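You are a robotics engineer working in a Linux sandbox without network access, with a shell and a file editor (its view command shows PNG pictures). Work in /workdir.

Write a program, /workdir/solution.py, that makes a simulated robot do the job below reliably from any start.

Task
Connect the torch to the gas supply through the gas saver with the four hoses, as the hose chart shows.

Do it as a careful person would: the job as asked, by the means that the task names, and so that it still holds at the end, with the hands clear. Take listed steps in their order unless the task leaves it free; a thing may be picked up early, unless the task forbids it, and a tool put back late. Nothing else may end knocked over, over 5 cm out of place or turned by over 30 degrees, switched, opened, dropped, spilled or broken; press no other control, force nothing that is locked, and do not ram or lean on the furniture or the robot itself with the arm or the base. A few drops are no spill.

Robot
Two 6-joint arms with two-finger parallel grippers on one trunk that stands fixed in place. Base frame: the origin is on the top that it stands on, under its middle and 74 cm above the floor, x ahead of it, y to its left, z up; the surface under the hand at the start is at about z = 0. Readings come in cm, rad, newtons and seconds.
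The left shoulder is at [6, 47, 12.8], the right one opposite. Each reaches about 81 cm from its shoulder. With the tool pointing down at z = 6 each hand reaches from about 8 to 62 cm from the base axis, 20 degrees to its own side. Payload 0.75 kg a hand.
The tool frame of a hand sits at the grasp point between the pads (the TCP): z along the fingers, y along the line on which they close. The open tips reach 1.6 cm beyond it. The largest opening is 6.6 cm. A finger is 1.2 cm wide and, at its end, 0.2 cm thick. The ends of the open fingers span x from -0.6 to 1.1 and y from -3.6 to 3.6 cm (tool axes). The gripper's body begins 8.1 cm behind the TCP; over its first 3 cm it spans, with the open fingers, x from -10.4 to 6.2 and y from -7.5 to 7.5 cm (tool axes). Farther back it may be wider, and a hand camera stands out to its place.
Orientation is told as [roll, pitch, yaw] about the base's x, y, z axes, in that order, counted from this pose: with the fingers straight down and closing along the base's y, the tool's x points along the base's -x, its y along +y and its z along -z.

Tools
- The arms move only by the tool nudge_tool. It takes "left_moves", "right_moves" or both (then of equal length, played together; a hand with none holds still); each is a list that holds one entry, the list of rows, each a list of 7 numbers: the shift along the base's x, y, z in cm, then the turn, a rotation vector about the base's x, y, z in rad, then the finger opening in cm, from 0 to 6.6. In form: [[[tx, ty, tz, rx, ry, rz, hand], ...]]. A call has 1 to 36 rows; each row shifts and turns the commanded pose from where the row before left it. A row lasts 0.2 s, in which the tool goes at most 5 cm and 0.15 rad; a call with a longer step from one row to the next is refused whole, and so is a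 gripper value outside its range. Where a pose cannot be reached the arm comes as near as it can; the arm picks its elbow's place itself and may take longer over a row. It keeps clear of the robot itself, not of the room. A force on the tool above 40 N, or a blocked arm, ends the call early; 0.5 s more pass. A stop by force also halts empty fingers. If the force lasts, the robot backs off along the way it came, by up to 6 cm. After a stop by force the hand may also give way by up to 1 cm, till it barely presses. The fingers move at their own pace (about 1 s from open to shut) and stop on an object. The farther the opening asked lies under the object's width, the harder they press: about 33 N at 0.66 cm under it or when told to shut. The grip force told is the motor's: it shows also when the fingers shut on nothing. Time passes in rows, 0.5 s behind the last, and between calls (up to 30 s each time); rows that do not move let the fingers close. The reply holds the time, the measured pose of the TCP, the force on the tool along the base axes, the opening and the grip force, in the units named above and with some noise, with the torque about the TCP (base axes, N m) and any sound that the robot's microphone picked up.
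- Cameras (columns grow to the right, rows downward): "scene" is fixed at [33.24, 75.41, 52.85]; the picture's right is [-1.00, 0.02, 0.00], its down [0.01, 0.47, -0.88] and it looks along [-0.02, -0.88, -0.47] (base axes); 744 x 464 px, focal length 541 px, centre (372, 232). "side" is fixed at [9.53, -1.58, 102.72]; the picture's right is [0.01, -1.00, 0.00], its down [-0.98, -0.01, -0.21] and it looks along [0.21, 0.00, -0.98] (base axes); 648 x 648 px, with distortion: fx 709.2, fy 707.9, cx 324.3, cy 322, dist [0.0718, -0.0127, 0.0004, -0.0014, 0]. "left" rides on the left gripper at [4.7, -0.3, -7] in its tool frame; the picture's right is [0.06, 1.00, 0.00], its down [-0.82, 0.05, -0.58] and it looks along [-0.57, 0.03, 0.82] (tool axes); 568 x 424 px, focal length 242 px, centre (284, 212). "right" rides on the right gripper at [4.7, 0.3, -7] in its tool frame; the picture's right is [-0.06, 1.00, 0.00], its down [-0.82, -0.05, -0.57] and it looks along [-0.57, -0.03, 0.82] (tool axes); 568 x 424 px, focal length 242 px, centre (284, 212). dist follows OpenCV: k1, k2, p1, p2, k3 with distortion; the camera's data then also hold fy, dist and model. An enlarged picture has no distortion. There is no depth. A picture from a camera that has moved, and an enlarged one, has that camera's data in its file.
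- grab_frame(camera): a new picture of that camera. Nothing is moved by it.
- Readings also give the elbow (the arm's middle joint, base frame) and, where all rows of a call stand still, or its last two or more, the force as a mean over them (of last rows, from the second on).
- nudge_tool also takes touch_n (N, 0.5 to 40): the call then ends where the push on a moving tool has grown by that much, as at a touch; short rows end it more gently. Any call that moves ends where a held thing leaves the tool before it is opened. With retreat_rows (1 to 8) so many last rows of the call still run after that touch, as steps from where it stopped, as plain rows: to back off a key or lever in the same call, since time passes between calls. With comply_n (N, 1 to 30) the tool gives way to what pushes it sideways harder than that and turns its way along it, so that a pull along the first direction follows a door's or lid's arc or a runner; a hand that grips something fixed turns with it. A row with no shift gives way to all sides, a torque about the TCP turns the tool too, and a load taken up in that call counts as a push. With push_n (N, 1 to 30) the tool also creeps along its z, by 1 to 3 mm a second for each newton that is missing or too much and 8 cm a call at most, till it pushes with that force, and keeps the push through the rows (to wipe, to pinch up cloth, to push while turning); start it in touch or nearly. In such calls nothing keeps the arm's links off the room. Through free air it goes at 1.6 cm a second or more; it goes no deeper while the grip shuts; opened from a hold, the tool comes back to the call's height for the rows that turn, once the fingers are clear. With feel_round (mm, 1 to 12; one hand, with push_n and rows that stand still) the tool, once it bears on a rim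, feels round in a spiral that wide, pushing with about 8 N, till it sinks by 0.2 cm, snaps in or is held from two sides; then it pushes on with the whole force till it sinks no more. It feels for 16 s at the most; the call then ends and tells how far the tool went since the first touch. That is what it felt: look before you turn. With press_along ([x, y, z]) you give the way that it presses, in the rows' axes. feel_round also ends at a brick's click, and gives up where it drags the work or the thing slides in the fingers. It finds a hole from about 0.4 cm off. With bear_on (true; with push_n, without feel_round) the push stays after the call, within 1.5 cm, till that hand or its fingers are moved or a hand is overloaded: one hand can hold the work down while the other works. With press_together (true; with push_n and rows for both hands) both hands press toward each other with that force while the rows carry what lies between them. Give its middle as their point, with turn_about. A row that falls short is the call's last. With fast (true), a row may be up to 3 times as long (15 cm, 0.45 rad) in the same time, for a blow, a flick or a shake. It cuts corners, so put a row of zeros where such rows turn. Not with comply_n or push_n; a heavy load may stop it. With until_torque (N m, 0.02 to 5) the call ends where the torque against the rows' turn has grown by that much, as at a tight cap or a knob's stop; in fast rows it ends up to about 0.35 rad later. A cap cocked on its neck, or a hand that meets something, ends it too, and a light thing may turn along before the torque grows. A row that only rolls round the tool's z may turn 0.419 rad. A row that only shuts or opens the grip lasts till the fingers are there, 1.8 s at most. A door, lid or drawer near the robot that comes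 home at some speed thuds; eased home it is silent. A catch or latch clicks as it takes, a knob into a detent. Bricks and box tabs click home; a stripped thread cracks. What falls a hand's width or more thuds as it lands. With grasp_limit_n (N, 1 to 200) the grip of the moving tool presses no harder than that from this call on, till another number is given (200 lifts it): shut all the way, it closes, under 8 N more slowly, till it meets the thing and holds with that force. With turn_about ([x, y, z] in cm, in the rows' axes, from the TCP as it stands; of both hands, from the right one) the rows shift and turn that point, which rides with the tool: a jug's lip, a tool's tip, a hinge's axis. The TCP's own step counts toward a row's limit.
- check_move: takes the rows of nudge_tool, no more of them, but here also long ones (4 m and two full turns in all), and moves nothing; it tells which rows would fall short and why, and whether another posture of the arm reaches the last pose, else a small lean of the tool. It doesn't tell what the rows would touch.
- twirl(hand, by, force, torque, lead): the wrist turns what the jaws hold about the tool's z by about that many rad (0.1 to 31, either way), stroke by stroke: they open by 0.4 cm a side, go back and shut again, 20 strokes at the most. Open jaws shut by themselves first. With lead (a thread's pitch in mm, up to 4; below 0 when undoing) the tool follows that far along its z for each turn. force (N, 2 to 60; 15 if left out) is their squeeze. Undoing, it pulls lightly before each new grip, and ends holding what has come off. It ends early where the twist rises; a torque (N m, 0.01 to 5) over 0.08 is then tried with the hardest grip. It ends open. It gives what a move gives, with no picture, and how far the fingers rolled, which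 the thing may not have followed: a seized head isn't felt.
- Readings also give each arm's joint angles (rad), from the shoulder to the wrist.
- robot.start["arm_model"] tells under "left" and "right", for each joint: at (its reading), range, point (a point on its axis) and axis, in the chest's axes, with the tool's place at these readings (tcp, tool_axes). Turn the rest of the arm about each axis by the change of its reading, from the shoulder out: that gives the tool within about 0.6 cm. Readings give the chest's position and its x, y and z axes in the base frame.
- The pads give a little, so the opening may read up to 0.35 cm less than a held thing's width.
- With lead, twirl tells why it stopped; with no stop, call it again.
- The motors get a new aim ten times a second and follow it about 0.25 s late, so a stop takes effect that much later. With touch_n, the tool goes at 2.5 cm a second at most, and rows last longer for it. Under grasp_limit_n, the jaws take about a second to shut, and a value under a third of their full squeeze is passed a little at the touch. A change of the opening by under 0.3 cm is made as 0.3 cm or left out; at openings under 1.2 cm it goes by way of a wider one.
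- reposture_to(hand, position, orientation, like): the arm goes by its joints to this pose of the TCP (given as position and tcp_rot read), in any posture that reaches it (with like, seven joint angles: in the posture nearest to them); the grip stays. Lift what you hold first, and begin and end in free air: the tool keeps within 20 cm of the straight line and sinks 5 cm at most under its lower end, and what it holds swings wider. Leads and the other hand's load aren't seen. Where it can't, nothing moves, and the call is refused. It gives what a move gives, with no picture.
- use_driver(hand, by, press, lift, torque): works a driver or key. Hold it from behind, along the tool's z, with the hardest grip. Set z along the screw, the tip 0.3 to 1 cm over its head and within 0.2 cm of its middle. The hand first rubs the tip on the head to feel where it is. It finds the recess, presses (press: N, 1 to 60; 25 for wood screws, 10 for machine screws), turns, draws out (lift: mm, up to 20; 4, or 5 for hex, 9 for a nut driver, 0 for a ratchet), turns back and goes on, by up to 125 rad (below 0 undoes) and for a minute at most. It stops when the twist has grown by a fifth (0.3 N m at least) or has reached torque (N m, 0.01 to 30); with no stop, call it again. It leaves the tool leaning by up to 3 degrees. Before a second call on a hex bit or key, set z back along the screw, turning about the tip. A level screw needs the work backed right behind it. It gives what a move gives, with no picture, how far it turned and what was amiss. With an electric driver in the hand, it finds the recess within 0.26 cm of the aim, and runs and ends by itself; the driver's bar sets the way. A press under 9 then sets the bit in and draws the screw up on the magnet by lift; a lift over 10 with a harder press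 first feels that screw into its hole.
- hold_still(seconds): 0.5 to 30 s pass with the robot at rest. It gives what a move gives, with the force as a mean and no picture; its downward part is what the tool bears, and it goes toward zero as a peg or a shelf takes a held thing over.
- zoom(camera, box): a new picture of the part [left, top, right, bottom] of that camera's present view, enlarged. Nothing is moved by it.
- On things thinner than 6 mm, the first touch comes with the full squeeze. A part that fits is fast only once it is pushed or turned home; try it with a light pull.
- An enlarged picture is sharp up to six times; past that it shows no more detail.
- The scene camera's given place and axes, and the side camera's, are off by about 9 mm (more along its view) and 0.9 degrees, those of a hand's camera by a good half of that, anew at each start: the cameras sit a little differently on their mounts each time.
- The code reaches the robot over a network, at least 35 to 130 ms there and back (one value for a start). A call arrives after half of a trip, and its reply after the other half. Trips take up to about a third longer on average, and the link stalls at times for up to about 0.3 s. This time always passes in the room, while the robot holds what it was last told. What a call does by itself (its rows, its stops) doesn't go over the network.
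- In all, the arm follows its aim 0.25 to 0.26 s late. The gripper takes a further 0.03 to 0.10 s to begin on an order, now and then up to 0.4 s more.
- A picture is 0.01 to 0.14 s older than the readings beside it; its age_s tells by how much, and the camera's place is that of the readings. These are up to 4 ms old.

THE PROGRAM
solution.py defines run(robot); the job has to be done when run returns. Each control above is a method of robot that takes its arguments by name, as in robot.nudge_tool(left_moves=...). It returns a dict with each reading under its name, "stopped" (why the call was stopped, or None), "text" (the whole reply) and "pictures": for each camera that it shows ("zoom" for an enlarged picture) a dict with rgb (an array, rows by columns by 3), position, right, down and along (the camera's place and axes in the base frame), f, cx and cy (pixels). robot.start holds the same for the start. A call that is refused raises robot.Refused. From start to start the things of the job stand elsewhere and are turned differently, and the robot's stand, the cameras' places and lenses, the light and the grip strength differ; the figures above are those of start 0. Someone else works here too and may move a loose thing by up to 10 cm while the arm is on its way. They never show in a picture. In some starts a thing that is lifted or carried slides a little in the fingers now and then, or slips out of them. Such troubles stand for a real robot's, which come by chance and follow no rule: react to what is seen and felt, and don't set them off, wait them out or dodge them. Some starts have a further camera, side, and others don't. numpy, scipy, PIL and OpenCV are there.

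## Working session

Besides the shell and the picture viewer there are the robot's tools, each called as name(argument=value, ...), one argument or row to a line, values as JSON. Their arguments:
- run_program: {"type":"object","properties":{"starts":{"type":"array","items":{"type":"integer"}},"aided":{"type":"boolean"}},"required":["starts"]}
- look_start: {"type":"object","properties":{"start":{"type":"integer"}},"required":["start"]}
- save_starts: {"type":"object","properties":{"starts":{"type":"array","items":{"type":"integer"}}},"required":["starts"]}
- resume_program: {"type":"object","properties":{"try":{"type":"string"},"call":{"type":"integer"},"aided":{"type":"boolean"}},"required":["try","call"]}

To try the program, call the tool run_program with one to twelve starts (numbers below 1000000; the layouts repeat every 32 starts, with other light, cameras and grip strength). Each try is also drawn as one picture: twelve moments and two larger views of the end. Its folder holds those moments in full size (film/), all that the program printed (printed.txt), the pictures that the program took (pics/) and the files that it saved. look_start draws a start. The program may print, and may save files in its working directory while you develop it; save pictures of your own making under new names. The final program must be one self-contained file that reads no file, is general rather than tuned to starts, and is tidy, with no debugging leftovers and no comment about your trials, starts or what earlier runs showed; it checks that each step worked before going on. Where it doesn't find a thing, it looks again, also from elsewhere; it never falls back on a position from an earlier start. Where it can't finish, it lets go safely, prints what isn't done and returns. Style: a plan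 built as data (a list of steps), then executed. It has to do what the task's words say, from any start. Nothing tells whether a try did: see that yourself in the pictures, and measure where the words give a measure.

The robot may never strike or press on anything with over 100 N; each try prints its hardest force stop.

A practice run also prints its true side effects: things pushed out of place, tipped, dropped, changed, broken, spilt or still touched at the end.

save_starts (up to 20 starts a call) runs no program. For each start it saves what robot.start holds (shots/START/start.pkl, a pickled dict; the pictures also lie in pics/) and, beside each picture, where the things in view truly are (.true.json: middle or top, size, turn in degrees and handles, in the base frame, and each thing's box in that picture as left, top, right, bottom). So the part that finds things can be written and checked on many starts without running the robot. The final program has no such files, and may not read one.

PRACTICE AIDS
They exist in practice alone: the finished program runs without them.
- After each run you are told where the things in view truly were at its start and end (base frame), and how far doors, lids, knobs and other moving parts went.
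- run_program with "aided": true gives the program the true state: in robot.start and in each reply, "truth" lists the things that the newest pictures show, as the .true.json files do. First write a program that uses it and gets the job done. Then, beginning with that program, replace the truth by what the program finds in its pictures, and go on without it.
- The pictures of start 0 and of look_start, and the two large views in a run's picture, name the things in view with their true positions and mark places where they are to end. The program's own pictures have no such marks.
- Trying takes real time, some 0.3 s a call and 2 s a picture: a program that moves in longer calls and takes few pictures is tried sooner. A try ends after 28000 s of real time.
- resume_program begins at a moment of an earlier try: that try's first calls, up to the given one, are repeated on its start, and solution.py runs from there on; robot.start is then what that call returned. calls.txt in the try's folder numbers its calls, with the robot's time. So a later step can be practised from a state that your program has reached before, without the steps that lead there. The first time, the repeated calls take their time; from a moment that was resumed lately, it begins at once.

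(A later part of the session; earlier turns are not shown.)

```bash
cd /workdir; ls; ls src tools runs; cat src/v1.py
```

```text
pics
runs
shots
solution.py
src
start0
tools
v
runs:
003_start0
004_start0
005_start0
006_start0
007_start0
008_start0
009_start0
010_start0
011_start0
012_start0

src:
exp0.py
exp1.py
fit.py
kin.py
v1.py

tools:
cal1.py
cal2.py
jfit.py
lastpics.py
lib0.py
mont.py
truth.py
import numpy as np
import cv2
from scipy.ndimage import gaussian_filter1d
from scipy.spatial.transform import Rotation

X, Y, Z = np.eye(3)
TOOL_DOWN = np.diag([-1.0, 1.0, -1.0])
HEX_R, BODY_END, NUT_END, TIP_END = 1.0, 1.05, 1.95, 3.35
FERRULE_R, FERRULE_END = 0.56, -2.25
BORE_R, RING_R, BARREL_R, COLLAR_R, COLLAR_FRONT, COLLAR_BACK = 0.445, 0.513, 1.02, 1.145, 0.36, 1.15
TINT = {'red': np.array([0.63, -1.0, 0.37]), 'blue': np.array([-0.7, 0.0, 0.7])}
BRASS, LIGHT, ANY = np.array([0.5, 0.5, -1.0]), np.ones(3) / 3, np.zeros(3)


def unit(v):
    return v / np.maximum(np.linalg.norm(v, axis=-1, keepdims=True), 1e-9)


def turn(vector):
    return Rotation.from_rotvec(vector).as_matrix()


def turn_of(R):
    return Rotation.from_matrix(R).as_rotvec()


class Pose:
    def __init__(self, p, R):
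        self.p, self.R = np.array(p, float), np.array(R, float)

    def __matmul__(self, other):
        return Pose(self.p + self.R @ other.p, self.R @ other.R)

    def inverse(self):
        return Pose(-self.p @ self.R, self.R.T)

    def out(self, points):
        return self.p + points @ self.R.T

    def local(self, points):
        return (points - self.p) @ self.R

    def shifted(self, step):
        return Pose(self.p + step, self.R)

    @property
    def axis(self):
        return self.R[:, 0]

    @property
    def heading(self):
        return np.arctan2(self.R[1, 0], self.R[0, 0])


class View:
    def __init__(self, picture):
        self.rgb = np.asarray(picture['rgb'], np.float32)
        axes = np.array([picture['right'], picture['down'], picture['along']]).T
        self.eye = Pose(picture['position'], Rotation.from_matrix(axes).as_matrix())
        self.f, self.centre = picture['f'], np.array([picture['cx'], picture['cy']])

    def project(self, points):
        q = self.eye.local(points)
        return self.centre + self.f * q[..., :2] / np.maximum(q[..., 2:], 0.1)

    def ray(self, uv):
        q = (np.asarray(uv, float) - self.centre) / self.f
        return np.concatenate([q, np.ones_like(q[..., :1])], -1) @ self.eye.R.T

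    def depth(self, point):
        return self.eye.local(point)[..., 2]

    def sample(self, uv, image=None):
        image = self.rgb if image is None else image
        flat = (uv - 0.5).astype(np.float32).reshape(-1, uv.shape[-2], 2)
        parts = [cv2.remap(image, part, None, cv2.INTER_LINEAR, borderMode=cv2.BORDER_REPLICATE)
                 for part in np.array_split(flat, 1 + len(flat) // 30000)]
        return np.concatenate(parts).reshape(uv.shape[:-1] + image.shape[2:])

    def shows(self, uv, margin=2):
        h, w = self.rgb.shape[:2]
        return (uv[..., 0] > margin) & (uv[..., 0] < w - margin) & (uv[..., 1] > margin) & (uv[..., 1] < h - margin)


def edge(points, tangents, outward, feature):
    return np.stack(np.broadcast_arrays(points, tangents, outward, feature), 1).astype(float)


def line(a, b, count, outward, feature):
    return edge(a + np.linspace(0.12, 0.88, count)[:, None] * (b - a), unit(b - a), outward, feature)


def behind_rod(points, eye, start, end, radius):
    sight = points[:, None] + np.arange(0.05, 6, 0.1)[:, None] * unit(eye - points)[:, None]
    return ((sight[..., 0] > start) & (sight[..., 0] < end) & (np.hypot(sight[..., 1], sight[..., 2]) < radius)).any(1)


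def plug_edges(eye, colour):
    angle = np.arange(7) * np.pi / 3
    corner = HEX_R * np.stack([0 * angle, np.cos(angle), np.sin(angle)], 1)
    normal = unit(corner[:-1] + corner[1:])
    seen = normal @ eye > HEX_R * 0.866 + 0.05
    from_behind = eye[0] < -BODY_END
    tint, rear, front, nut = TINT[colour], -BODY_END * X, BODY_END * X, NUT_END * X
    edges = []
    for k in range(6):
        a, b = corner[k], corner[k + 1]
        if seen[k]:
            edges += [line(a + front, b + front, 8, X, tint), line(a + nut, b + nut, 6, X, BRASS),
                      line(a + rear, b + rear, 8, -X, ANY if from_behind else tint)]
        elif from_behind:
            edges.append(line(a + rear, b + rear, 8, normal[k], tint))
        if seen[k] != seen[k - 1]:
            edges += [line(a + rear, a + front, 12, a, tint), line(a + front, a + nut, 4, a, BRASS)]
        elif seen[k]:
            edges.append(line(a + rear, a + front, 6, a, ANY))
    edges = np.concatenate(edges)
    return edges[~behind_rod(edges[:, 0], eye, -9, -BODY_END, FERRULE_R + 0.1)]


def socket_edges(eye, colour):
    angle = np.arange(48) * np.pi / 24
    out = np.stack([0 * angle, np.cos(angle), np.sin(angle)], 1)
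    along = np.cross(X, out)
    facing, aside, tint = out @ eye - COLLAR_R, np.linalg.norm(eye[1:]), TINT[colour]
    edges = [edge(out * BORE_R, along, out, -LIGHT)[::2], edge(out * RING_R, along, out, -BRASS),
             edge(out * BARREL_R + COLLAR_FRONT * X, along, out, -tint)[facing > 0.1 * aside],
             edge(out * COLLAR_R + COLLAR_BACK * X, along, out, tint)[facing > 0],
             edge(out * COLLAR_R + COLLAR_FRONT * X, along, out, tint)[(facing < 0) & (facing > -0.08 * abs(eye[0]))]]
    if aside > 1.5 * COLLAR_R:
        for sign in (-1, 1):
            limb = turn(X * (np.arctan2(eye[2], eye[1]) + sign * np.arccos(COLLAR_R / aside))) @ Y * COLLAR_R
            edges.append(line(limb + COLLAR_FRONT * X, limb + COLLAR_BACK * X, 6, limb, tint))
    return np.concatenate(edges)


def finger_edges(opening):
    edges = []
    for side in (-1, 1):
        inner = side * opening / 2
        heel, toe = np.array([0.88, inner, 1.6]), np.array([-0.167, inner, 1.6])
        edges += [line(heel, toe, 14, -side * Y, -LIGHT),
                  line(heel, np.array([1.115, inner + side, 0.0]), 14, X, -LIGHT),
                  line(toe, np.array([-0.693, inner, -1.5]), 14, -side * Y, -LIGHT)]
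    return np.concatenate(edges)


def outline(view, pose, edges):
    points, tangents, outward, _ = edges.transpose(1, 0, 2)
    uv = view.project(pose.out(points))
    along = unit(view.project(pose.out(points + 0.01 * tangents)) - uv)
    across = np.stack([-along[:, 1], along[:, 0]], 1)
    flip = ((view.project(pose.out(points + 0.01 * outward)) - uv) * across).sum(1) < 0
    return uv, along, np.where(flip[:, None], -across, across)


def slide(view, pose, model, reach, depth_reach):
    """The shift of a model, within reach, at which its outline lies best on the picture's contrasts."""
    edges = model(pose.local(view.eye.p))
    edges = edges[edges[:, 3].any(1)]
    uv, _, across = outline(view, pose, edges)
    middle = pose.out(edges[:, 0].mean(0))
    depth, centre = view.depth(middle), view.project(middle)
    step = max(1.5, 0.06 * view.f / depth)
    image = cv2.GaussianBlur(view.rgb, (0, 0), step / 2)
    span = np.arange(-1, 1.001, step * depth / (reach * view.f)) * reach * view.f / depth
    shifts = np.stack(np.meshgrid(span, span), -1).reshape(-1, 1, 2)
    size = np.abs(uv - centre).max()
    best = (-np.inf, pose)
    for farther in np.linspace(-depth_reach, depth_reach, 1 + 2 * int(depth_reach / depth * size / step + 0.5)) \
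            if depth_reach / depth * size / step > 0.5 else [0.0]:
        at = centre + (uv - centre) * depth / (depth + farther) + shifts
        contrast = ((view.sample(at - step * across, image) - view.sample(at + step * across, image)) * edges[:, 3]).sum(2)
        score = np.tanh(contrast / 25).mean(1)
        k = score.argmax()
        if score[k] > best[0]:
            best = (score[k], pose.shifted(view.eye.p + view.ray(centre + shifts[k, 0]) * (depth + farther) - middle))
    return best[1]


def find_edges(view, pose, edges, reach):
    uv, along, across = outline(view, pose, edges)
    s = np.arange(-reach - 3, reach + 3.01, 0.5)
    grid = uv[:, None] + s[:, None] * across[:, None]
    profile = sum(view.sample(grid + k * along[:, None]) for k in (-1, 0, 1)) / 3
    slope = 2 * gaussian_filter1d(profile, max(1.6, reach / 5), axis=1, order=1)
    feature = edges[:, 3]
    free = ~feature.any(1)
    strength = np.where(free[:, None], np.linalg.norm(slope, axis=2) / 1.7, -(slope * feature[:, None]).sum(2))
    i = np.arange(len(edges))
    k = 4 + np.argmax((strength * np.exp(-0.5 * (s / reach) ** 2))[:, 4:-4], 1)
    for _ in range(2):
        k += np.where(strength[i, k + 1] > strength[i, k], 1, np.where(strength[i, k - 1] > strength[i, k], -1, 0))
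    a, b, c = strength[i, k - 1], strength[i, k], strength[i, k + 1]
    offset = s[k] + 0.25 * np.clip((a - c) / np.minimum(a - 2 * b + c, -1e-6), -2, 2)
    weight = np.clip((b * max(1, reach / 8) - 1.5) / 4, 0, 1)
    weight *= view.shows(uv) & (np.abs(offset) < reach + 0.5) & (~free | (reach < 5))
    return uv + offset[:, None] * across, across, weight


def fit(view, pose, model, reaches, stiffness, prior=None):
    """Lay a model's edges on the picture's. Gives the pose and the share of edges that were met."""
    prior, hold = prior or pose, np.square(stiffness) + 1e-3
    for reach in reaches:
        edges = model(pose.local(view.eye.p))
        if len(edges) < 12:
            return pose, 0.0
        found, across, weight = find_edges(view, pose, edges, reach)

        def miss(at):
            return ((view.project(at.out(edges[:, 0])) - found) * across).sum(1)

        for k in range(5):
            r = miss(pose)
            J = np.stack([miss(pose @ Pose(d[:3], turn(d[3:]))) - r for d in np.eye(6) * 1e-4], 1) / 1e-4
            scale = max(0.5, reach / (2 + 1.5 * k))
            w = weight / (1 + (r / scale) ** 2) ** 2 / (2 * scale) ** 2
            away = np.r_[(pose.p - prior.p) @ pose.R, turn_of(prior.R.T @ pose.R)]
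            d = -np.linalg.solve(J.T @ (J * w[:, None]) + np.diag(hold), J.T @ (w * r) + hold * away)
            pose = pose @ Pose(d[:3], turn(d[3:]))
    met = (weight > 0.3) & (np.abs(miss(pose)) < 1.3)
    return pose, float(met[edges[:, 3].any(1)].mean())
```

```bash
cd /workdir; cat src/kin.py; cat src/exp1.py; cat tools/truth.py tools/lastpics.py tools/mont.py
```

```text
class Kinematics:
    def __init__(self, model, chest):
        used = [k for k, (low, high) in enumerate(model['range']) if high > low]
        self.used, self.at = used, np.array(model['at'])[used]
        self.limits = np.array(model['range'])[used]
        self.points = chest.out(np.array(model['point'])[used])
        self.axes = unit(np.array(model['axis'])[used] @ chest.R.T)
        self.tcp = chest @ Pose(model['tcp'], Rotation.from_matrix(np.array(model['tool_axes']).T).as_matrix())

    def forward(self, joints):
        moved, points, axes = Pose(0 * X, np.eye(3)), [], []
        for point, axis, angle in zip(self.points, self.axes, joints - self.at):
            points.append(moved.out(point))
            axes.append(moved.R @ axis)
            R = turn(axis * angle)
            moved = moved @ Pose(point - R @ point, R)
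        pose = moved @ self.tcp
        return pose, np.concatenate([np.cross(axes, pose.p - np.array(points)), axes], 1).T

    def inverse(self, goal, joints):
        for _ in range(40):
            pose, J = self.forward(joints)
            miss = np.r_[goal.p - pose.p, 20 * turn_of(goal.R @ pose.R.T)]
            if np.abs(miss).max() < 1e-3:
                return joints
            J[3:] *= 20
            step = J.T @ np.linalg.solve(J @ J.T + 0.3 * np.eye(6), miss)
            joints = np.clip(joints + step / max(1, np.abs(step).max() / 0.4), *self.limits.T)
        return None
import pickle,time
LOG=[]
def tool(heading,tilt,roll=0.0):
    return turn(Z*heading)@turn(X*roll)@turn(-Y*tilt)@TOOL_DOWN
def show(P): return f"{np.round(P.p,2)} {np.round(np.degrees(turn_of(P.R)),1)}"
class Hand:
    def __init__(s,robot,name):
        s.robot,s.name=robot,name; s.read(robot.start); s.aim=s.pose; s.grip=6.6
        s.mount=s.pose.inverse()@View(robot.start['pictures'][name]).eye
        s.off=np.zeros(3)
    def read(s,r):
        s.reply=r; n=s.name
        s.pose=Pose(r[n+'_position'],Rotation.from_euler('xyz',r[n+'_tcp_rot']).as_matrix()@TOOL_DOWN)
        s.force=np.array(r[n+'_contact_force']); s.opening=r[n+'_opening']
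    def move(s,goal,grip=None,step=2.5,rest=1,say=False,**kw):
        s.grip=s.grip if grip is None else grip
        d,w=goal.p-s.aim.p,turn_of(goal.R@s.aim.R.T)
        n=int(max(1,np.ceil(np.linalg.norm(d)/step),np.ceil(np.linalg.norm(w)/0.1)))
        rows=[[*map(float,d/n),*map(float,w/n),s.grip]]*n+[[0]*6+[s.grip]]*rest
        r=s.robot.nudge_tool(**{s.name+'_moves':[rows]},**kw); s.read(r); s.aim=goal
        LOG.append((s.name,goal.p,goal.R,{k:v for k,v in r.items() if k not in('pictures',)}))
        extra=[l for l in r['text'].split('\n') if not l.startswith(('left','right','chest','time'))]
        if say or extra or r['stopped']: print('  move',np.round(goal.p,2),'lag',np.round(s.pose.p-goal.p,2),'F',s.force,'o',s.opening,r['stopped'],extra)
        return r
    def look(s,point=None,width=None):
        if point is None: return View(s.robot.grab_frame(camera=s.name)['pictures'][s.name])
        q=(s.pose@s.mount).local(point); u,v=np.array([284,212])+242.1*q[:2]/q[2]
        w=float(np.clip(width*242.1/q[2],95,568)); h=w*424/568
        l,t=float(np.clip(u-w/2,0,568-w)),float(np.clip(v-h/2,0,424-h))
        r=s.robot.zoom(camera=s.name,box=[l,t,l+w,t+h]); s.truth=r.get('truth')
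        return View(r['pictures']['zoom'])
def level(P):
    return Pose(P.p,turn(Z*P.heading))
def calib(h,v):
    m=lambda e:finger_edges(h.opening)
    P,g=fit(v,slide(v,h.pose,m,1.2,1.3),m,[5,3,3],[1,1,1,150,150,100])
    h.off=h.pose.local(P.p); print('fingers',h.name,np.round(h.off,2),g)
TILT=0.3
def grasp_pose(h,P,up=0.0):
    R=P.R@tool(0,TILT)
    return Pose(P.out(np.array([-0.1,0,up]))-R@(h.off+[0.35,0,0.9]),R)
def pick(h,P,col):
    m=lambda e:plug_edges(e,col)
    h.move(grasp_pose(h,P,9),3.6)
    for up,reach in ((2.5,2.0),(0.3,0.8)):
        v=h.look(P.p,9); P,g=fit(v,slide(v,P,m,reach,reach/2),m,[8,5,3,3],[0,0,0,10,10,3]); print('plug',show(P),round(g,2))
        P=level(P); G=grasp_pose(h,P,up); h.move(G.shifted((h.aim.p-h.pose.p)*(up<1)),step=1.5,say=True)
    v=h.look(P.p,7); P,g=fit(v,slide(v,P,m,0.5,0.3),m,[8,5,3,3],[0,0,0,10,10,3]); print('plug',show(P),round(g,2),'in tool',h.pose.local(P.p)-h.off)
    h.move(h.aim.shifted(grasp_pose(h,level(P)).p-h.pose.p),say=True)
    h.move(h.aim,0,rest=6,say=True)
    held=h.pose.inverse()@P; held.p[1]=h.off[1]
    h.move(h.aim.shifted([-1,0,5]),step=1)
    v=h.look((h.pose@held).p,5); P,g=fit(v,slide(v,h.pose@held,m,0.5,0.5),m,[12,8,5,3,3],[0,0,0,3,3,3])
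    held=h.pose.inverse()@P; print('held',np.round(held.p-h.off,2),show(Pose(P.p,tool(0,TILT)@held.R)),round(g,2),[t for t in h.truth or [] if np.linalg.norm(np.array(t['centre'])-P.p)<2.5])
    return held
def hidden(S,P,eyeS,E):
    T=P.inverse()@S; pts=T.out(E[:,0]); e=T.out(eyeS)
    return E[~(behind_rod(pts,e,-1,NUT_END+0.05,1.05)|behind_rod(pts,e,0,TIP_END+0.05,0.48))]
def measure(h,held,S,col,reach):
    P=h.pose@held
    v=h.look((P.p+S.p)/2,7.5)
    P,g=fit(v,P,lambda e:plug_edges(e,col),[6,4,3],[1,1,1,10,10,10])
    held=h.pose.inverse()@P
    m=lambda e:hidden(S,P,e,socket_edges(e,col))
    S=slide(v,S,lambda e:socket_edges(e,col),reach,reach/2) if reach else S
    S,g2=fit(v,S,m,[8,5,3,3],[0,0,0,100,5,5])
    rel=S.inverse()@P
    print('tip in socket',np.round(rel.out(TIP_END*X),2),'axis',np.round(np.degrees(rel.axis[1:]),1),round(g,2),round(g2,2),'S',show(S),'held',np.round(held.p-h.off,2))
    return held,S
def want(held,S,gap,err=(0,0)):
    R=S.R
    return Pose(S.out(np.array([-gap-TIP_END,*err])),R)@held.inverse()
def insert(h,held,S,col,err=(0,0)):
    h.move(want(held,S,3).shifted([0,0,1]))
    h.move(want(held,S,2),step=1)
    held,S=measure(h,held,S,col,1.0)
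    for k in range(5):
        G=want(held,S,0.8,err); lag=Pose(h.aim.p-h.pose.p,h.aim.R@h.pose.R.T)
        A=Pose(G.p+lag.p,lag.R@G.R)
        h.move(A.shifted(-2*S.axis),step=1,rest=0); h.move(A,step=0.7,say=True)
        held,S=measure(h,held,S,col,0.4)
        if np.linalg.norm(S.local((h.pose@held).out(TIP_END*X))[1:]-err)<0.06: break
    for k in range(16):
        r=h.move(h.aim.shifted(0.3*S.axis),step=0.15,rest=2,say=True)
        print('     tip',np.round(S.local((h.pose@held).out(TIP_END*X)),2))
        if 'click' in r['text'] or r['stopped']: break
    held,S=measure(h,held,S,col,0)
    for k in range(3):
        r=h.move(h.aim.shifted(-0.6*S.axis),step=0.3,rest=2,say=True)
        print('     tip',np.round(S.local((h.pose@held).out(TIP_END*X)),2))
    h.move(h.pose,3.4,rest=5,say=True)
    held,S=measure(h,held,S,col,0)
    h.move(h.aim.shifted([-2,0,8]))
def run(robot):
    L,Rr=Hand(robot,'left'),Hand(robot,'right')
    calib(L,View(robot.start['pictures']['left']))
    Rr.move(Pose([25,-32,25],tool(0,0)))
    for c,yaw,s in (((39.6,26.6),5,(43.5,24.4,4)),):
        P=Pose([*c,0.87],turn(Z*np.radians(yaw))); P=P.shifted(-0.55*P.axis)
        held=pick(L,P,'red')
        insert(L,held,Pose(s,turn(Z*0.06)),'red')
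    pickle.dump(LOG,open('log.pkl','wb'))
import json,glob,pickle,numpy as np
def things(s):
    out={}
    for f in sorted(glob.glob(f'/workdir/shots/{s}/pics/*.true.json')):
        for t in json.load(open(f))['things']:
            out[(t['name'],tuple(t['centre']))]=t
    return list(out.values())
if __name__=='__main__':
    for s in range(32):
        T=things(s)
        st=pickle.load(open(f'/workdir/shots/{s}/start.pkl','rb'))
        print(s,list(st['pictures']),st['left_position'],st['right_position'],st['arm_model']['left']['point'][0], [(t['name'],t['centre'],t.get('yaw')) for t in T if 'hose' not in t['name'] or 'chart' in t['name']])
        print('    ',' '.join(f"{t['name'][0]}({t['centre'][0]},{t['centre'][1]},{t['centre'][2]};{t['yaw']:.0f},{t['tilt']})" for t in sorted(T,key=lambda t:-t['centre'][1]) if 'plug' in t['name']))
import cv2,glob,sys
sys.path.insert(0,'/workdir/tools')
from mont import mont
d=sys.argv[1]; sel=sys.argv[2]; cols=int(sys.argv[3]) if len(sys.argv)>3 else 3; sc=float(sys.argv[4]) if len(sys.argv)>4 else 1
d=glob.glob(f'/workdir/runs/{int(d):03d}_*')[0]
fs=[f for f in sorted(glob.glob(d+'/pics/*.png')) if '/000_' not in f]
if ':' in sel: fs=eval(f'fs[{sel}]')
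else: fs=[f for k in sel.split(',') for f in fs if int(f.split('/')[-1].split('_')[0])==int(k)]
cv2.imwrite('/workdir/v/a.jpg',mont([cv2.resize(cv2.imread(f),(568,424)) for f in fs],cols,sc,[f.split('/')[-1][:-4] for f in fs]))
import sys,cv2,numpy as np
def mont(ims,cols,scale=1,labels=None):
    h=max(i.shape[0] for i in ims); w=max(i.shape[1] for i in ims)
    rows=(len(ims)+cols-1)//cols
    M=np.zeros((rows*h,cols*w,3),np.uint8)
    for k,i in enumerate(ims):
        i=i.copy()
        if labels: cv2.putText(i,str(labels[k]),(5,22),0,0.7,(0,255,255),2)
        M[k//cols*h:k//cols*h+i.shape[0],k%cols*w:k%cols*w+i.shape[1]]=i
    if scale!=1: M=cv2.resize(M,None,fx=scale,fy=scale,interpolation=cv2.INTER_AREA if scale<1 else cv2.INTER_CUBIC)
    return M
if __name__=='__main__':
    out,cols,scale=sys.argv[1],int(sys.argv[2]),float(sys.argv[3])
    fs=sys.argv[4:]
    cv2.imwrite(out,mont([cv2.imread(f) for f in fs],cols,scale,['/'.join(f.split('/')[-3::2]) for f in fs]))
```

View /workdir/start0/pics/000_scene.png

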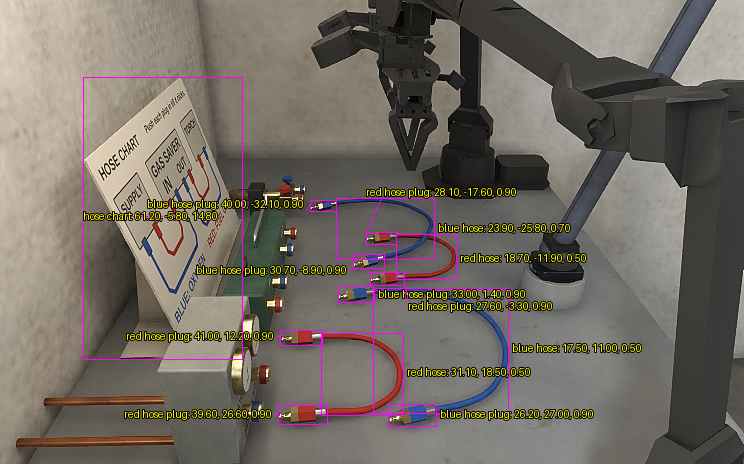

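```bash
cd /workdir; python tools/truth.py | cut -c1-330; python tools/mont.py v/a.jpg 4 0.75 shots/{0,1,2,3,4,5,6,7}/pics/000_left.png shots/{0,1,2,3,4,5,6,7}/pics/000_right.png; ls shots/0/pics
```

```text
0 ['scene', 'right', 'left', 'side'] [26.4, 11.66, 29.43] [26.72, -10.87, 29.42] [6.0, 47.0, -4.8] [('hose chart', [61.2, -5.8, 14.8], -89.0)]
     b(26.2,27.0,0.9;-75,90) r(39.6,26.6,0.9;-85,90) r(41.0,12.2,0.9;-85,90) b(33.0,1.4,0.9;-75,90) r(27.6,-3.3,0.9;-79,90) b(30.7,-8.9,0.9;-63,90) r(28.1,-17.6,0.9;-78,90) b(40.0,-32.1,0.9;-64,90)
1 ['scene', 'right', 'left', 'side'] [34.03, 9.26, 26.02] [32.64, -13.41, 26.15] [6.0, 47.0, -4.8] [('hose chart', [65.8, 3.2, 14.8], -87.0)]
     b(43.0,29.6,0.9;-99,90) r(37.1,11.3,0.9;-123,90) b(38.8,3.5,0.9;-99,90) r(29.8,-1.2,0.9;-123,90) b(37.2,-7.5,0.9;-93,90) r(33.4,-11.9,0.9;-85,90) r(34.6,-26.4,0.9;-85,90) b(36.0,-33.0,0.9;-93,90)
2 ['scene', 'right', 'left', 'side'] [33.82, 10.08, 26.08] [26.16, -12.18, 28.99] [6.0, 47.0, -4.8] [('hose chart', [55.2, -2.1, 14.8], -92.0)]
     b(36.0,28.5,0.9;-94,90) r(26.9,24.7,0.9;-73,87) r(30.5,14.2,0.9;-57,90) b(34.2,2.0,0.9;-93,90) r(28.6,-4.2,0.9;-84,90) b(28.0,-7.5,0.9;-78,90) r(30.3,-17.9,0.9;-81,90) b(31.3,-32.8,0.9;-80,90)
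3 ['scene', 'right', 'left', 'side'] [33.49, 10.92, 26.1] [32.93, -12.55, 26.12] [6.0, 47.0, -4.8] [('hose chart', [65.8, -0.3, 14.8], -93.0)]
     r(39.9,27.5,0.9;-94,90) b(30.4,26.2,0.9;-76,90) r(39.0,13.1,0.9;-94,90) b(42.4,5.2,0.9;-103,90) b(34.8,-0.2,0.9;-78,89) b(36.6,-19.7,0.9;-103,90) r(49.9,-20.3,0.9;-108,90) r(45.5,-34.1,0.9;-108,90)
4 ['scene', 'right', 'left', 'side'] [29.18, 19.99, 29.32] [34.13, -9.02, 26.05] [6.0, 47.0, -4.8] [('hose chart', [62.5, 4.3, 14.8], -91.0), ('scrap tray', [28.0, 54.0, 1.5], -90.0)]
     b(30.0,35.1,0.9;-85,90) r(37.1,17.3,0.9;-87,90) b(33.3,9.1,0.9;-86,87) r(37.8,2.8,0.9;-88,90) b(40.1,-2.1,0.9;-101,90) r(35.4,-8.0,0.9;-117,90) r(30.0,-21.5,0.9;-118,90) b(33.4,-26.3,0.9;-102,90)
5 ['scene', 'right', 'left', 'side'] [34.12, 9.0, 26.07] [30.96, -16.95, 30.08] [6.0, 47.0, -4.8] [('hose chart', [65.6, -0.5, 14.8], -92.0)]
     b(32.9,26.4,0.9;-83,90) r(38.6,21.2,0.9;-72,90) r(43.1,7.4,0.9;-72,90) b(36.0,0.1,0.9;-83,90) b(41.2,-6.8,0.9;-107,90) r(39.8,-18.7,0.9;-65,90) b(38.9,-29.8,0.9;-97,86) r(45.4,-31.9,0.9;-66,90)
6 ['scene', 'right', 'left', 'side'] [30.3, 18.21, 26.23] [27.04, -10.05, 29.96] [6.0, 47.0, -4.8] [('hose chart', [60.1, 1.5, 14.8], -85.0), ('scrap tray', [28.0, 54.0, 1.5], -90.0)]
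     b(36.2,36.5,0.9;-93,90) r(25.2,17.9,1.0;-75,85) b(34.9,10.1,0.9;-93,90) r(28.2,4.7,0.9;-71,90) b(32.5,-1.8,0.9;-103,90) r(30.1,-11.3,0.9;-71,90) r(34.8,-25.0,0.9;-71,90) b(26.8,-26.7,0.9;-103,90)
7 ['scene', 'right', 'left', 'side'] [27.31, 9.47, 29.31] [30.44, -17.87, 26.15] [6.0, 47.0, -4.8] [('hose chart', [65.8, -0.1, 14.8], -87.0)]
     b(36.8,30.5,0.9;-94,90) r(35.4,23.4,0.9;-71,90) r(40.0,9.6,0.9;-71,90) b(35.0,4.0,0.9;-94,90) r(45.6,-4.7,0.9;-79,90) b(34.5,-5.0,0.9;-89,90) r(48.2,-18.9,0.9;-80,90) b(33.4,-31.3,0.9;-93,90)
8 ['scene', 'right', 'left', 'side'] [26.5, 11.47, 29.76] [25.8, -12.88, 30.4] [6.0, 47.0, -4.8] [('hose chart', [61.2, -7.5, 14.8], -89.0)]
     b(40.0,30.3,0.9;-98,90) r(30.5,24.5,0.9;-76,90) r(32.9,10.8,0.9;-74,90) b(34.1,3.5,0.9;-106,89) b(32.6,-8.9,0.9;-79,90) r(40.0,-9.8,0.9;-100,90) r(37.5,-24.1,0.9;-100,90) b(37.5,-33.9,0.9;-79,90)
9 ['scene', 'right', 'left', 'side'] [28.73, 2.83, 26.02] [28.98, -30.19, 31.83] [6.0, 47.0, -4.8] [('hose chart', [66.5, -14.4, 14.8], -86.0), ('scrap tray', [33.0, 39.0, 1.5], -90.0)]
     b(28.3,16.6,0.9;-62,90) r(42.2,14.2,0.9;-88,90) r(42.7,-0.3,0.9;-88,90) b(41.0,-6.7,0.9;-61,90) r(33.9,-14.0,0.9;-88,90) b(43.5,-17.6,0.9;-91,90) r(35.3,-28.0,0.9;-86,88) b(42.7,-43.1,0.9;-92,90)
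10 ['scene', 'right', 'left', 'side'] [30.66, 17.55, 26.16] [34.08, -9.2, 26.03] [6.0, 47.0, -4.8] [('hose chart', [65.1, 7.5, 14.8], -95.0), ('scrap tray', [33.0, 54.0, 1.5], -90.0)]
     b(39.2,33.7,0.9;-91,90) r(37.9,28.6,0.9;-67,90) r(43.6,15.2,0.9;-67,90) b(38.8,7.2,0.9;-91,90) b(34.7,-1.2,0.9;-88,90) r(37.7,-7.2,0.9;-70,90) r(42.7,-20.9,0.9;-70,90) b(35.7,-26.7,0.9;-88,90)
11 ['scene', 'right', 'left', 'side'] [32.93, 12.68, 26.05] [32.03, -14.75, 26.14] [6.0, 47.0, -4.8] [('hose chart', [62.1, -2.3, 14.8], -88.0), ('scrap tray', [28.0, 49.0, 1.5], -90.0)]
     b(39.5,29.9,0.9;-97,90) r(40.2,22.7,0.9;-89,90) r(40.6,8.2,0.9;-89,90) b(36.2,3.7,0.9;-97,90) r(28.8,-3.4,0.9;-66,90) b(39.0,-5.5,0.9;-92,90) r(34.6,-17.5,0.9;-70,90) b(38.5,-31.0,0.9;-92,90)
12 ['scene', 'right', 'left', 'side'] [33.68, 10.46, 26.06] [32.95, -12.57, 26.09] [6.0, 47.0, -4.8] [('hose chart', [62.1, -3.5, 14.8], -89.0)]
     b(36.1,28.1,0.9;-107,90) r(40.3,15.5,0.9;-95,90) b(38.1,5.2,0.9;-96,90) b(28.9,1.0,1.0;-116,86) r(39.0,1.0,0.9;-95,90) r(46.5,-20.4,0.9;-119,90) b(36.4,-21.7,1.0;-102,86) r(39.4,-33.0,0.9;-120,90)
13 ['scene', 'right', 'left', 'side'] [28.16, 6.04, 28.15] [30.51, -17.71, 26.15] [6.0, 47.0, -4.8] [('hose chart', [64.7, -5.3, 14.8], -94.0)]
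     b(39.3,23.1,0.9;-97,90) r(46.1,9.2,0.9;-98,90) b(36.0,-3.2,0.9;-97,90) r(44.2,-5.1,0.9;-98,90) b(37.4,-12.1,0.9;-98,90) r(45.7,-17.7,0.9;-115,90) r(39.7,-30.9,0.9;-115,90) b(33.7,-37.3,0.9;-98,90)
14 ['scene', 'right', 'left', 'side'] [30.99, 16.93, 26.17] [34.02, -9.37, 26.04] [6.0, 47.0, -4.8] [('hose chart', [66.6, 1.0, 14.8], -89.0)]
     b(42.0,33.8,0.9;-82,90) r(38.9,26.6,0.9;-82,90) r(40.8,12.1,0.9;-83,90) b(42.6,8.6,0.9;-79,90) r(31.0,4.0,0.9;-77,90) b(41.0,-3.3,0.9;-109,90) r(34.0,-10.1,0.9;-78,90) b(32.7,-27.4,0.9;-110,90)
15 ['scene', 'right', 'left', 'side'] [32.44, 14.01, 26.08] [31.0, -16.79, 26.15] [6.0, 47.0, -4.8] [('hose chart', [66.5, 1.2, 14.8], -89.0), ('scrap tray', [33.0, 49.0, 1.5], -90.0)]
     b(35.4,27.2,0.9;-89,90) r(39.1,20.6,0.9;-103,90) r(35.7,6.5,0.9;-103,90) b(36.0,0.7,0.9;-89,90) b(31.6,-6.6,0.9;-81,90) r(37.9,-10.9,0.9;-98,90) r(35.8,-25.2,0.9;-98,90) b(35.6,-31.7,0.9;-81,90)
16 ['scene', 'right', 'left', 'side'] [29.8, 18.97, 26.18] [33.8, -10.2, 26.03] [6.0, 47.0, -4.8] [('hose chart', [67.2, 2.8, 14.8], -92.0), ('scrap tray', [33.0, 54.0, 1.5], -90.0)]
     b(35.7,35.5,0.9;-77,90) r(36.3,15.6,0.9;-84,90) b(41.5,9.7,0.9;-78,90) r(37.7,3.9,0.9;-70,90) b(38.9,-1.9,0.9;-98,90) r(53.0,-16.0,0.9;-127,90) b(35.3,-27.1,0.9;-98,90) r(44.3,-27.6,0.9;-127,90)
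17 ['scene', 'right', 'left', 'side'] [30.05, 47.04, 32.49] [28.21, -30.98, 35.75] [6.0, 47.0, -4.8] [('brown diaphragm', [36.0, 50.0, 0.9], -90.0), ('scrap tray', [28.0, 39.0, 1.5], -90.0), ('new diaphragm', [19.0, 50.0, 0.9], -90.0), ('leaflet', [56.8, 67.0, 13.3], -90.0)]
     b(23.3,19.5,0.9;-67,90) r(31.9,12.6,0.9;-113,90) r(25.6,-0.4,0.9;-115,90) b(30.4,-8.4,0.9;-77,90) b(35.5,-16.3,0.9;-104,90) r(32.6,-22.0,0.9;-62,90) r(39.3,-34.8,0.9;-62,90) b(29.1,-41.0,0.9;-104,90)
18 ['scene', 'right', 'left', 'side'] [33.66, 10.56, 26.07] [32.06, -14.65, 26.07] [6.0, 47.0, -4.8] [('hose chart', [65.3, -2.4, 14.8], -85.0)]
     b(44.0,28.1,0.9;-110,90) r(39.9,22.3,0.9;-70,90) r(44.8,8.6,0.9;-70,90) b(34.8,3.2,0.9;-110,90) r(40.5,-2.8,0.9;-71,90) b(38.5,-8.5,1.0;-99,86) r(45.3,-16.5,0.9;-71,90) b(34.5,-32.9,0.9;-98,90)
19 ['scene', 'right', 'left', 'side'] [33.4, 11.43, 26.04] [31.63, -15.65, 26.12] [6.0, 47.0, -4.8] [('hose chart', [62.6, -5.6, 14.8], -91.0)]
     b(31.0,29.4,0.9;-79,90) r(35.2,22.1,0.9;-122,90) r(27.5,9.7,0.9;-120,90) b(38.9,4.1,0.9;-73,90) b(28.6,-4.8,0.9;-95,90) r(35.5,-10.5,0.9;-57,90) r(43.3,-22.7,0.9;-57,90) b(26.2,-30.2,0.9;-95,90)
20 ['scene', 'right', 'left', 'side'] [28.64, 3.29, 25.99] [28.1, -21.42, 29.21] [6.0, 47.0, -4.8] [('hose chart', [61.3, -6.6, 14.8], -93.0)]
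     b(32.4,23.4,0.9;-92,90) r(33.9,17.1,0.9;-92,90) r(33.6,2.6,0.9;-91,90) b(31.4,-3.1,0.9;-92,90) b(28.6,-12.6,0.9;-72,90) r(39.4,-16.3,0.9;-98,90) r(37.5,-30.6,0.9;-98,90) b(36.3,-36.9,0.9;-72,90)
21 ['scene', 'right', 'left', 'side'] [31.04, 16.89, 26.16] [33.8, -10.34, 26.06] [6.0, 47.0, -4.8] [('hose chart', [65.9, 6.6, 14.8], -90.0)]
     b(42.6,35.2,0.9;-94,90) r(46.4,16.7,0.9;-101,90) b(43.3,10.9,0.9;-90,88) r(44.7,2.2,0.9;-101,90) b(37.1,-3.6,0.9;-85,90) r(39.9,-10.2,0.9;-83,90) r(41.6,-24.6,0.9;-83,90) b(39.4,-29.0,0.9;-85,90)
22 ['scene', 'right', 'left', 'side'] [29.69, 19.2, 26.15] [34.14, -8.89, 26.0] [6.0, 47.0, -4.8] [('hose chart', [68.1, 8.0, 14.8], -90.0), ('scrap tray', [33.0, 54.0, 1.5], -90.0)]
     b(37.0,35.1,0.9;-75,90) r(39.2,25.8,0.9;-118,90) r(32.4,13.0,0.9;-118,90) b(43.7,9.5,0.9;-75,90) b(35.7,-1.7,0.9;-77,90) r(42.2,-7.1,0.9;-85,90) r(43.5,-21.5,0.9;-85,90) b(41.3,-26.6,0.9;-77,90)
23 ['scene', 'right', 'left', 'side'] [33.12, 11.99, 26.08] [30.0, -18.65, 28.48] [6.0, 47.0, -4.8] [('hose chart', [61.4, -2.9, 14.8], -89.0), ('scrap tray', [28.0, 49.0, 1.5], -90.0)]
     b(28.3,30.1,0.9;-82,90) r(40.1,26.9,0.9;-88,90) r(40.6,12.4,0.9;-88,90) b(31.8,3.8,0.9;-82,90) b(38.0,-7.8,0.9;-99,90) r(36.1,-12.2,0.9;-89,90) r(36.4,-26.7,0.9;-89,90) b(34.0,-33.0,0.9;-99,90)
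24 ['scene', 'right', 'left', 'side'] [31.54, 15.87, 26.11] [33.88, -9.95, 26.07] [6.0, 47.0, -4.8] [('hose chart', [66.8, 4.3, 14.8], -89.0)]
     b(34.8,33.6,0.9;-85,90) r(42.2,33.0,0.9;-67,90) r(47.8,19.6,0.9;-67,90) b(23.6,8.2,0.9;-66,90) b(37.2,7.2,0.9;-85,90) r(42.2,-5.1,0.9;-60,90) b(33.9,-15.1,0.9;-66,90) r(49.5,-17.6,0.9;-60,90)
25 ['scene', 'right', 'left', 'side'] [27.77, 7.74, 29.96] [33.77, -24.55, 26.18] [6.0, 47.0, -4.8] [('hose chart', [67.0, -5.8, 14.8], -89.0)]
     b(33.4,23.5,0.9;-90,90) r(44.6,21.3,0.9;-92,90) r(44.2,6.8,0.9;-91,90) b(33.2,-3.0,0.9;-90,90) b(42.5,-5.5,0.9;-70,90) r(27.2,-7.2,0.9;-78,90) r(30.1,-21.4,0.9;-78,90) b(51.2,-29.5,0.9;-70,90)
26 ['scene', 'right', 'left', 'side'] [31.08, 16.76, 26.12] [27.98, -7.0, 29.27] [6.0, 47.0, -4.8] [('hose chart', [60.7, 7.4, 14.8], -94.0)]
     b(34.7,32.1,0.9;-90,90) r(40.7,26.3,0.9;-95,90) r(39.5,11.9,0.9;-95,90) b(34.5,5.6,0.9;-90,90) r(37.8,-0.2,0.9;-86,90) b(32.2,-2.5,1.0;-72,86) r(38.9,-14.7,0.9;-86,90) b(37.1,-28.1,0.9;-73,90)
27 ['scene', 'right', 'left', 'side'] [34.21, 8.55, 25.98] [31.75, -15.43, 26.16] [6.0, 47.0, -4.8] [('hose chart', [59.9, 1.2, 14.8], -93.0)]
     b(32.4,29.6,0.9;-79,90) r(34.3,23.2,0.9;-98,90) r(32.2,8.8,0.9;-98,90) b(37.5,3.6,0.9;-79,90) r(35.2,-1.9,0.9;-86,90) b(38.2,-7.7,0.9;-96,90) r(35.4,-16.4,0.9;-85,90) b(35.7,-33.1,0.9;-96,90)
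28 ['scene', 'right', 'left', 'side'] [31.98, 14.93, 26.11] [33.42, -11.18, 26.04] [6.0, 47.0, -4.8] [('hose chart', [61.5, 4.3, 14.8], -89.0)]
     b(38.2,32.8,0.9;-106,90) r(29.1,29.4,0.9;-79,90) r(32.0,15.2,0.9;-78,90) b(31.0,7.3,0.9;-106,90) r(38.2,1.6,0.9;-93,90) b(40.2,-3.4,0.9;-89,90) r(37.3,-12.9,0.9;-93,90) b(40.8,-29.0,0.9;-89,90)
29 ['scene', 'right', 'left', 'side'] [31.95, 15.11, 26.04] [26.63, -11.15, 28.45] [6.0, 47.0, -4.8] [('hose chart', [61.3, 6.0, 14.8], -91.0)]
     b(34.7,34.5,0.9;-90,90) r(36.8,27.2,0.9;-129,90) r(27.8,15.8,0.9;-126,90) b(36.8,8.0,0.9;-86,90) r(25.9,3.2,0.9;-55,90) b(34.9,-2.0,0.9;-90,90) r(34.4,-8.5,0.9;-55,90) b(34.8,-27.5,0.9;-90,90)
30 ['scene', 'right', 'left', 'side'] [28.64, 3.48, 26.02] [31.52, -27.4, 31.55] [6.0, 47.0, -4.8] [('hose chart', [66.2, -12.4, 14.8], -86.0), ('scrap tray', [33.0, 39.0, 1.5], -90.0)]
     b(46.1,19.5,0.9;-98,90) r(44.2,12.4,0.9;-127,90) r(35.6,0.7,0.9;-126,90) b(42.5,-6.8,0.9;-98,90) b(41.7,-18.0,0.9;-103,90) r(44.9,-28.6,0.9;-90,90) b(35.9,-42.8,0.9;-103,90) r(45.0,-43.1,0.9;-90,90)
31 ['scene', 'right', 'left', 'side'] [28.35, 5.39, 29.06] [28.06, -21.57, 31.65] [6.0, 47.0, -4.8] [('hose chart', [66.7, -4.2, 14.8], -91.0)]
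     b(40.9,24.2,0.9;-82,90) r(32.1,16.3,0.9;-67,90) r(37.6,3.9,0.9;-62,90) b(41.0,-2.2,0.9;-85,90) b(44.8,-12.6,0.9;-99,90) r(35.0,-17.9,0.9;-99,86) r(33.7,-30.5,0.9;-90,86) b(40.9,-37.8,0.9;-98,90)
000_left.json
000_left.png
000_left.true.json
000_right.json
000_right.png
000_right.true.json
000_scene.json
000_scene.png
000_scene.true.json
000_side.json
000_side.png
000_side.true.json
```

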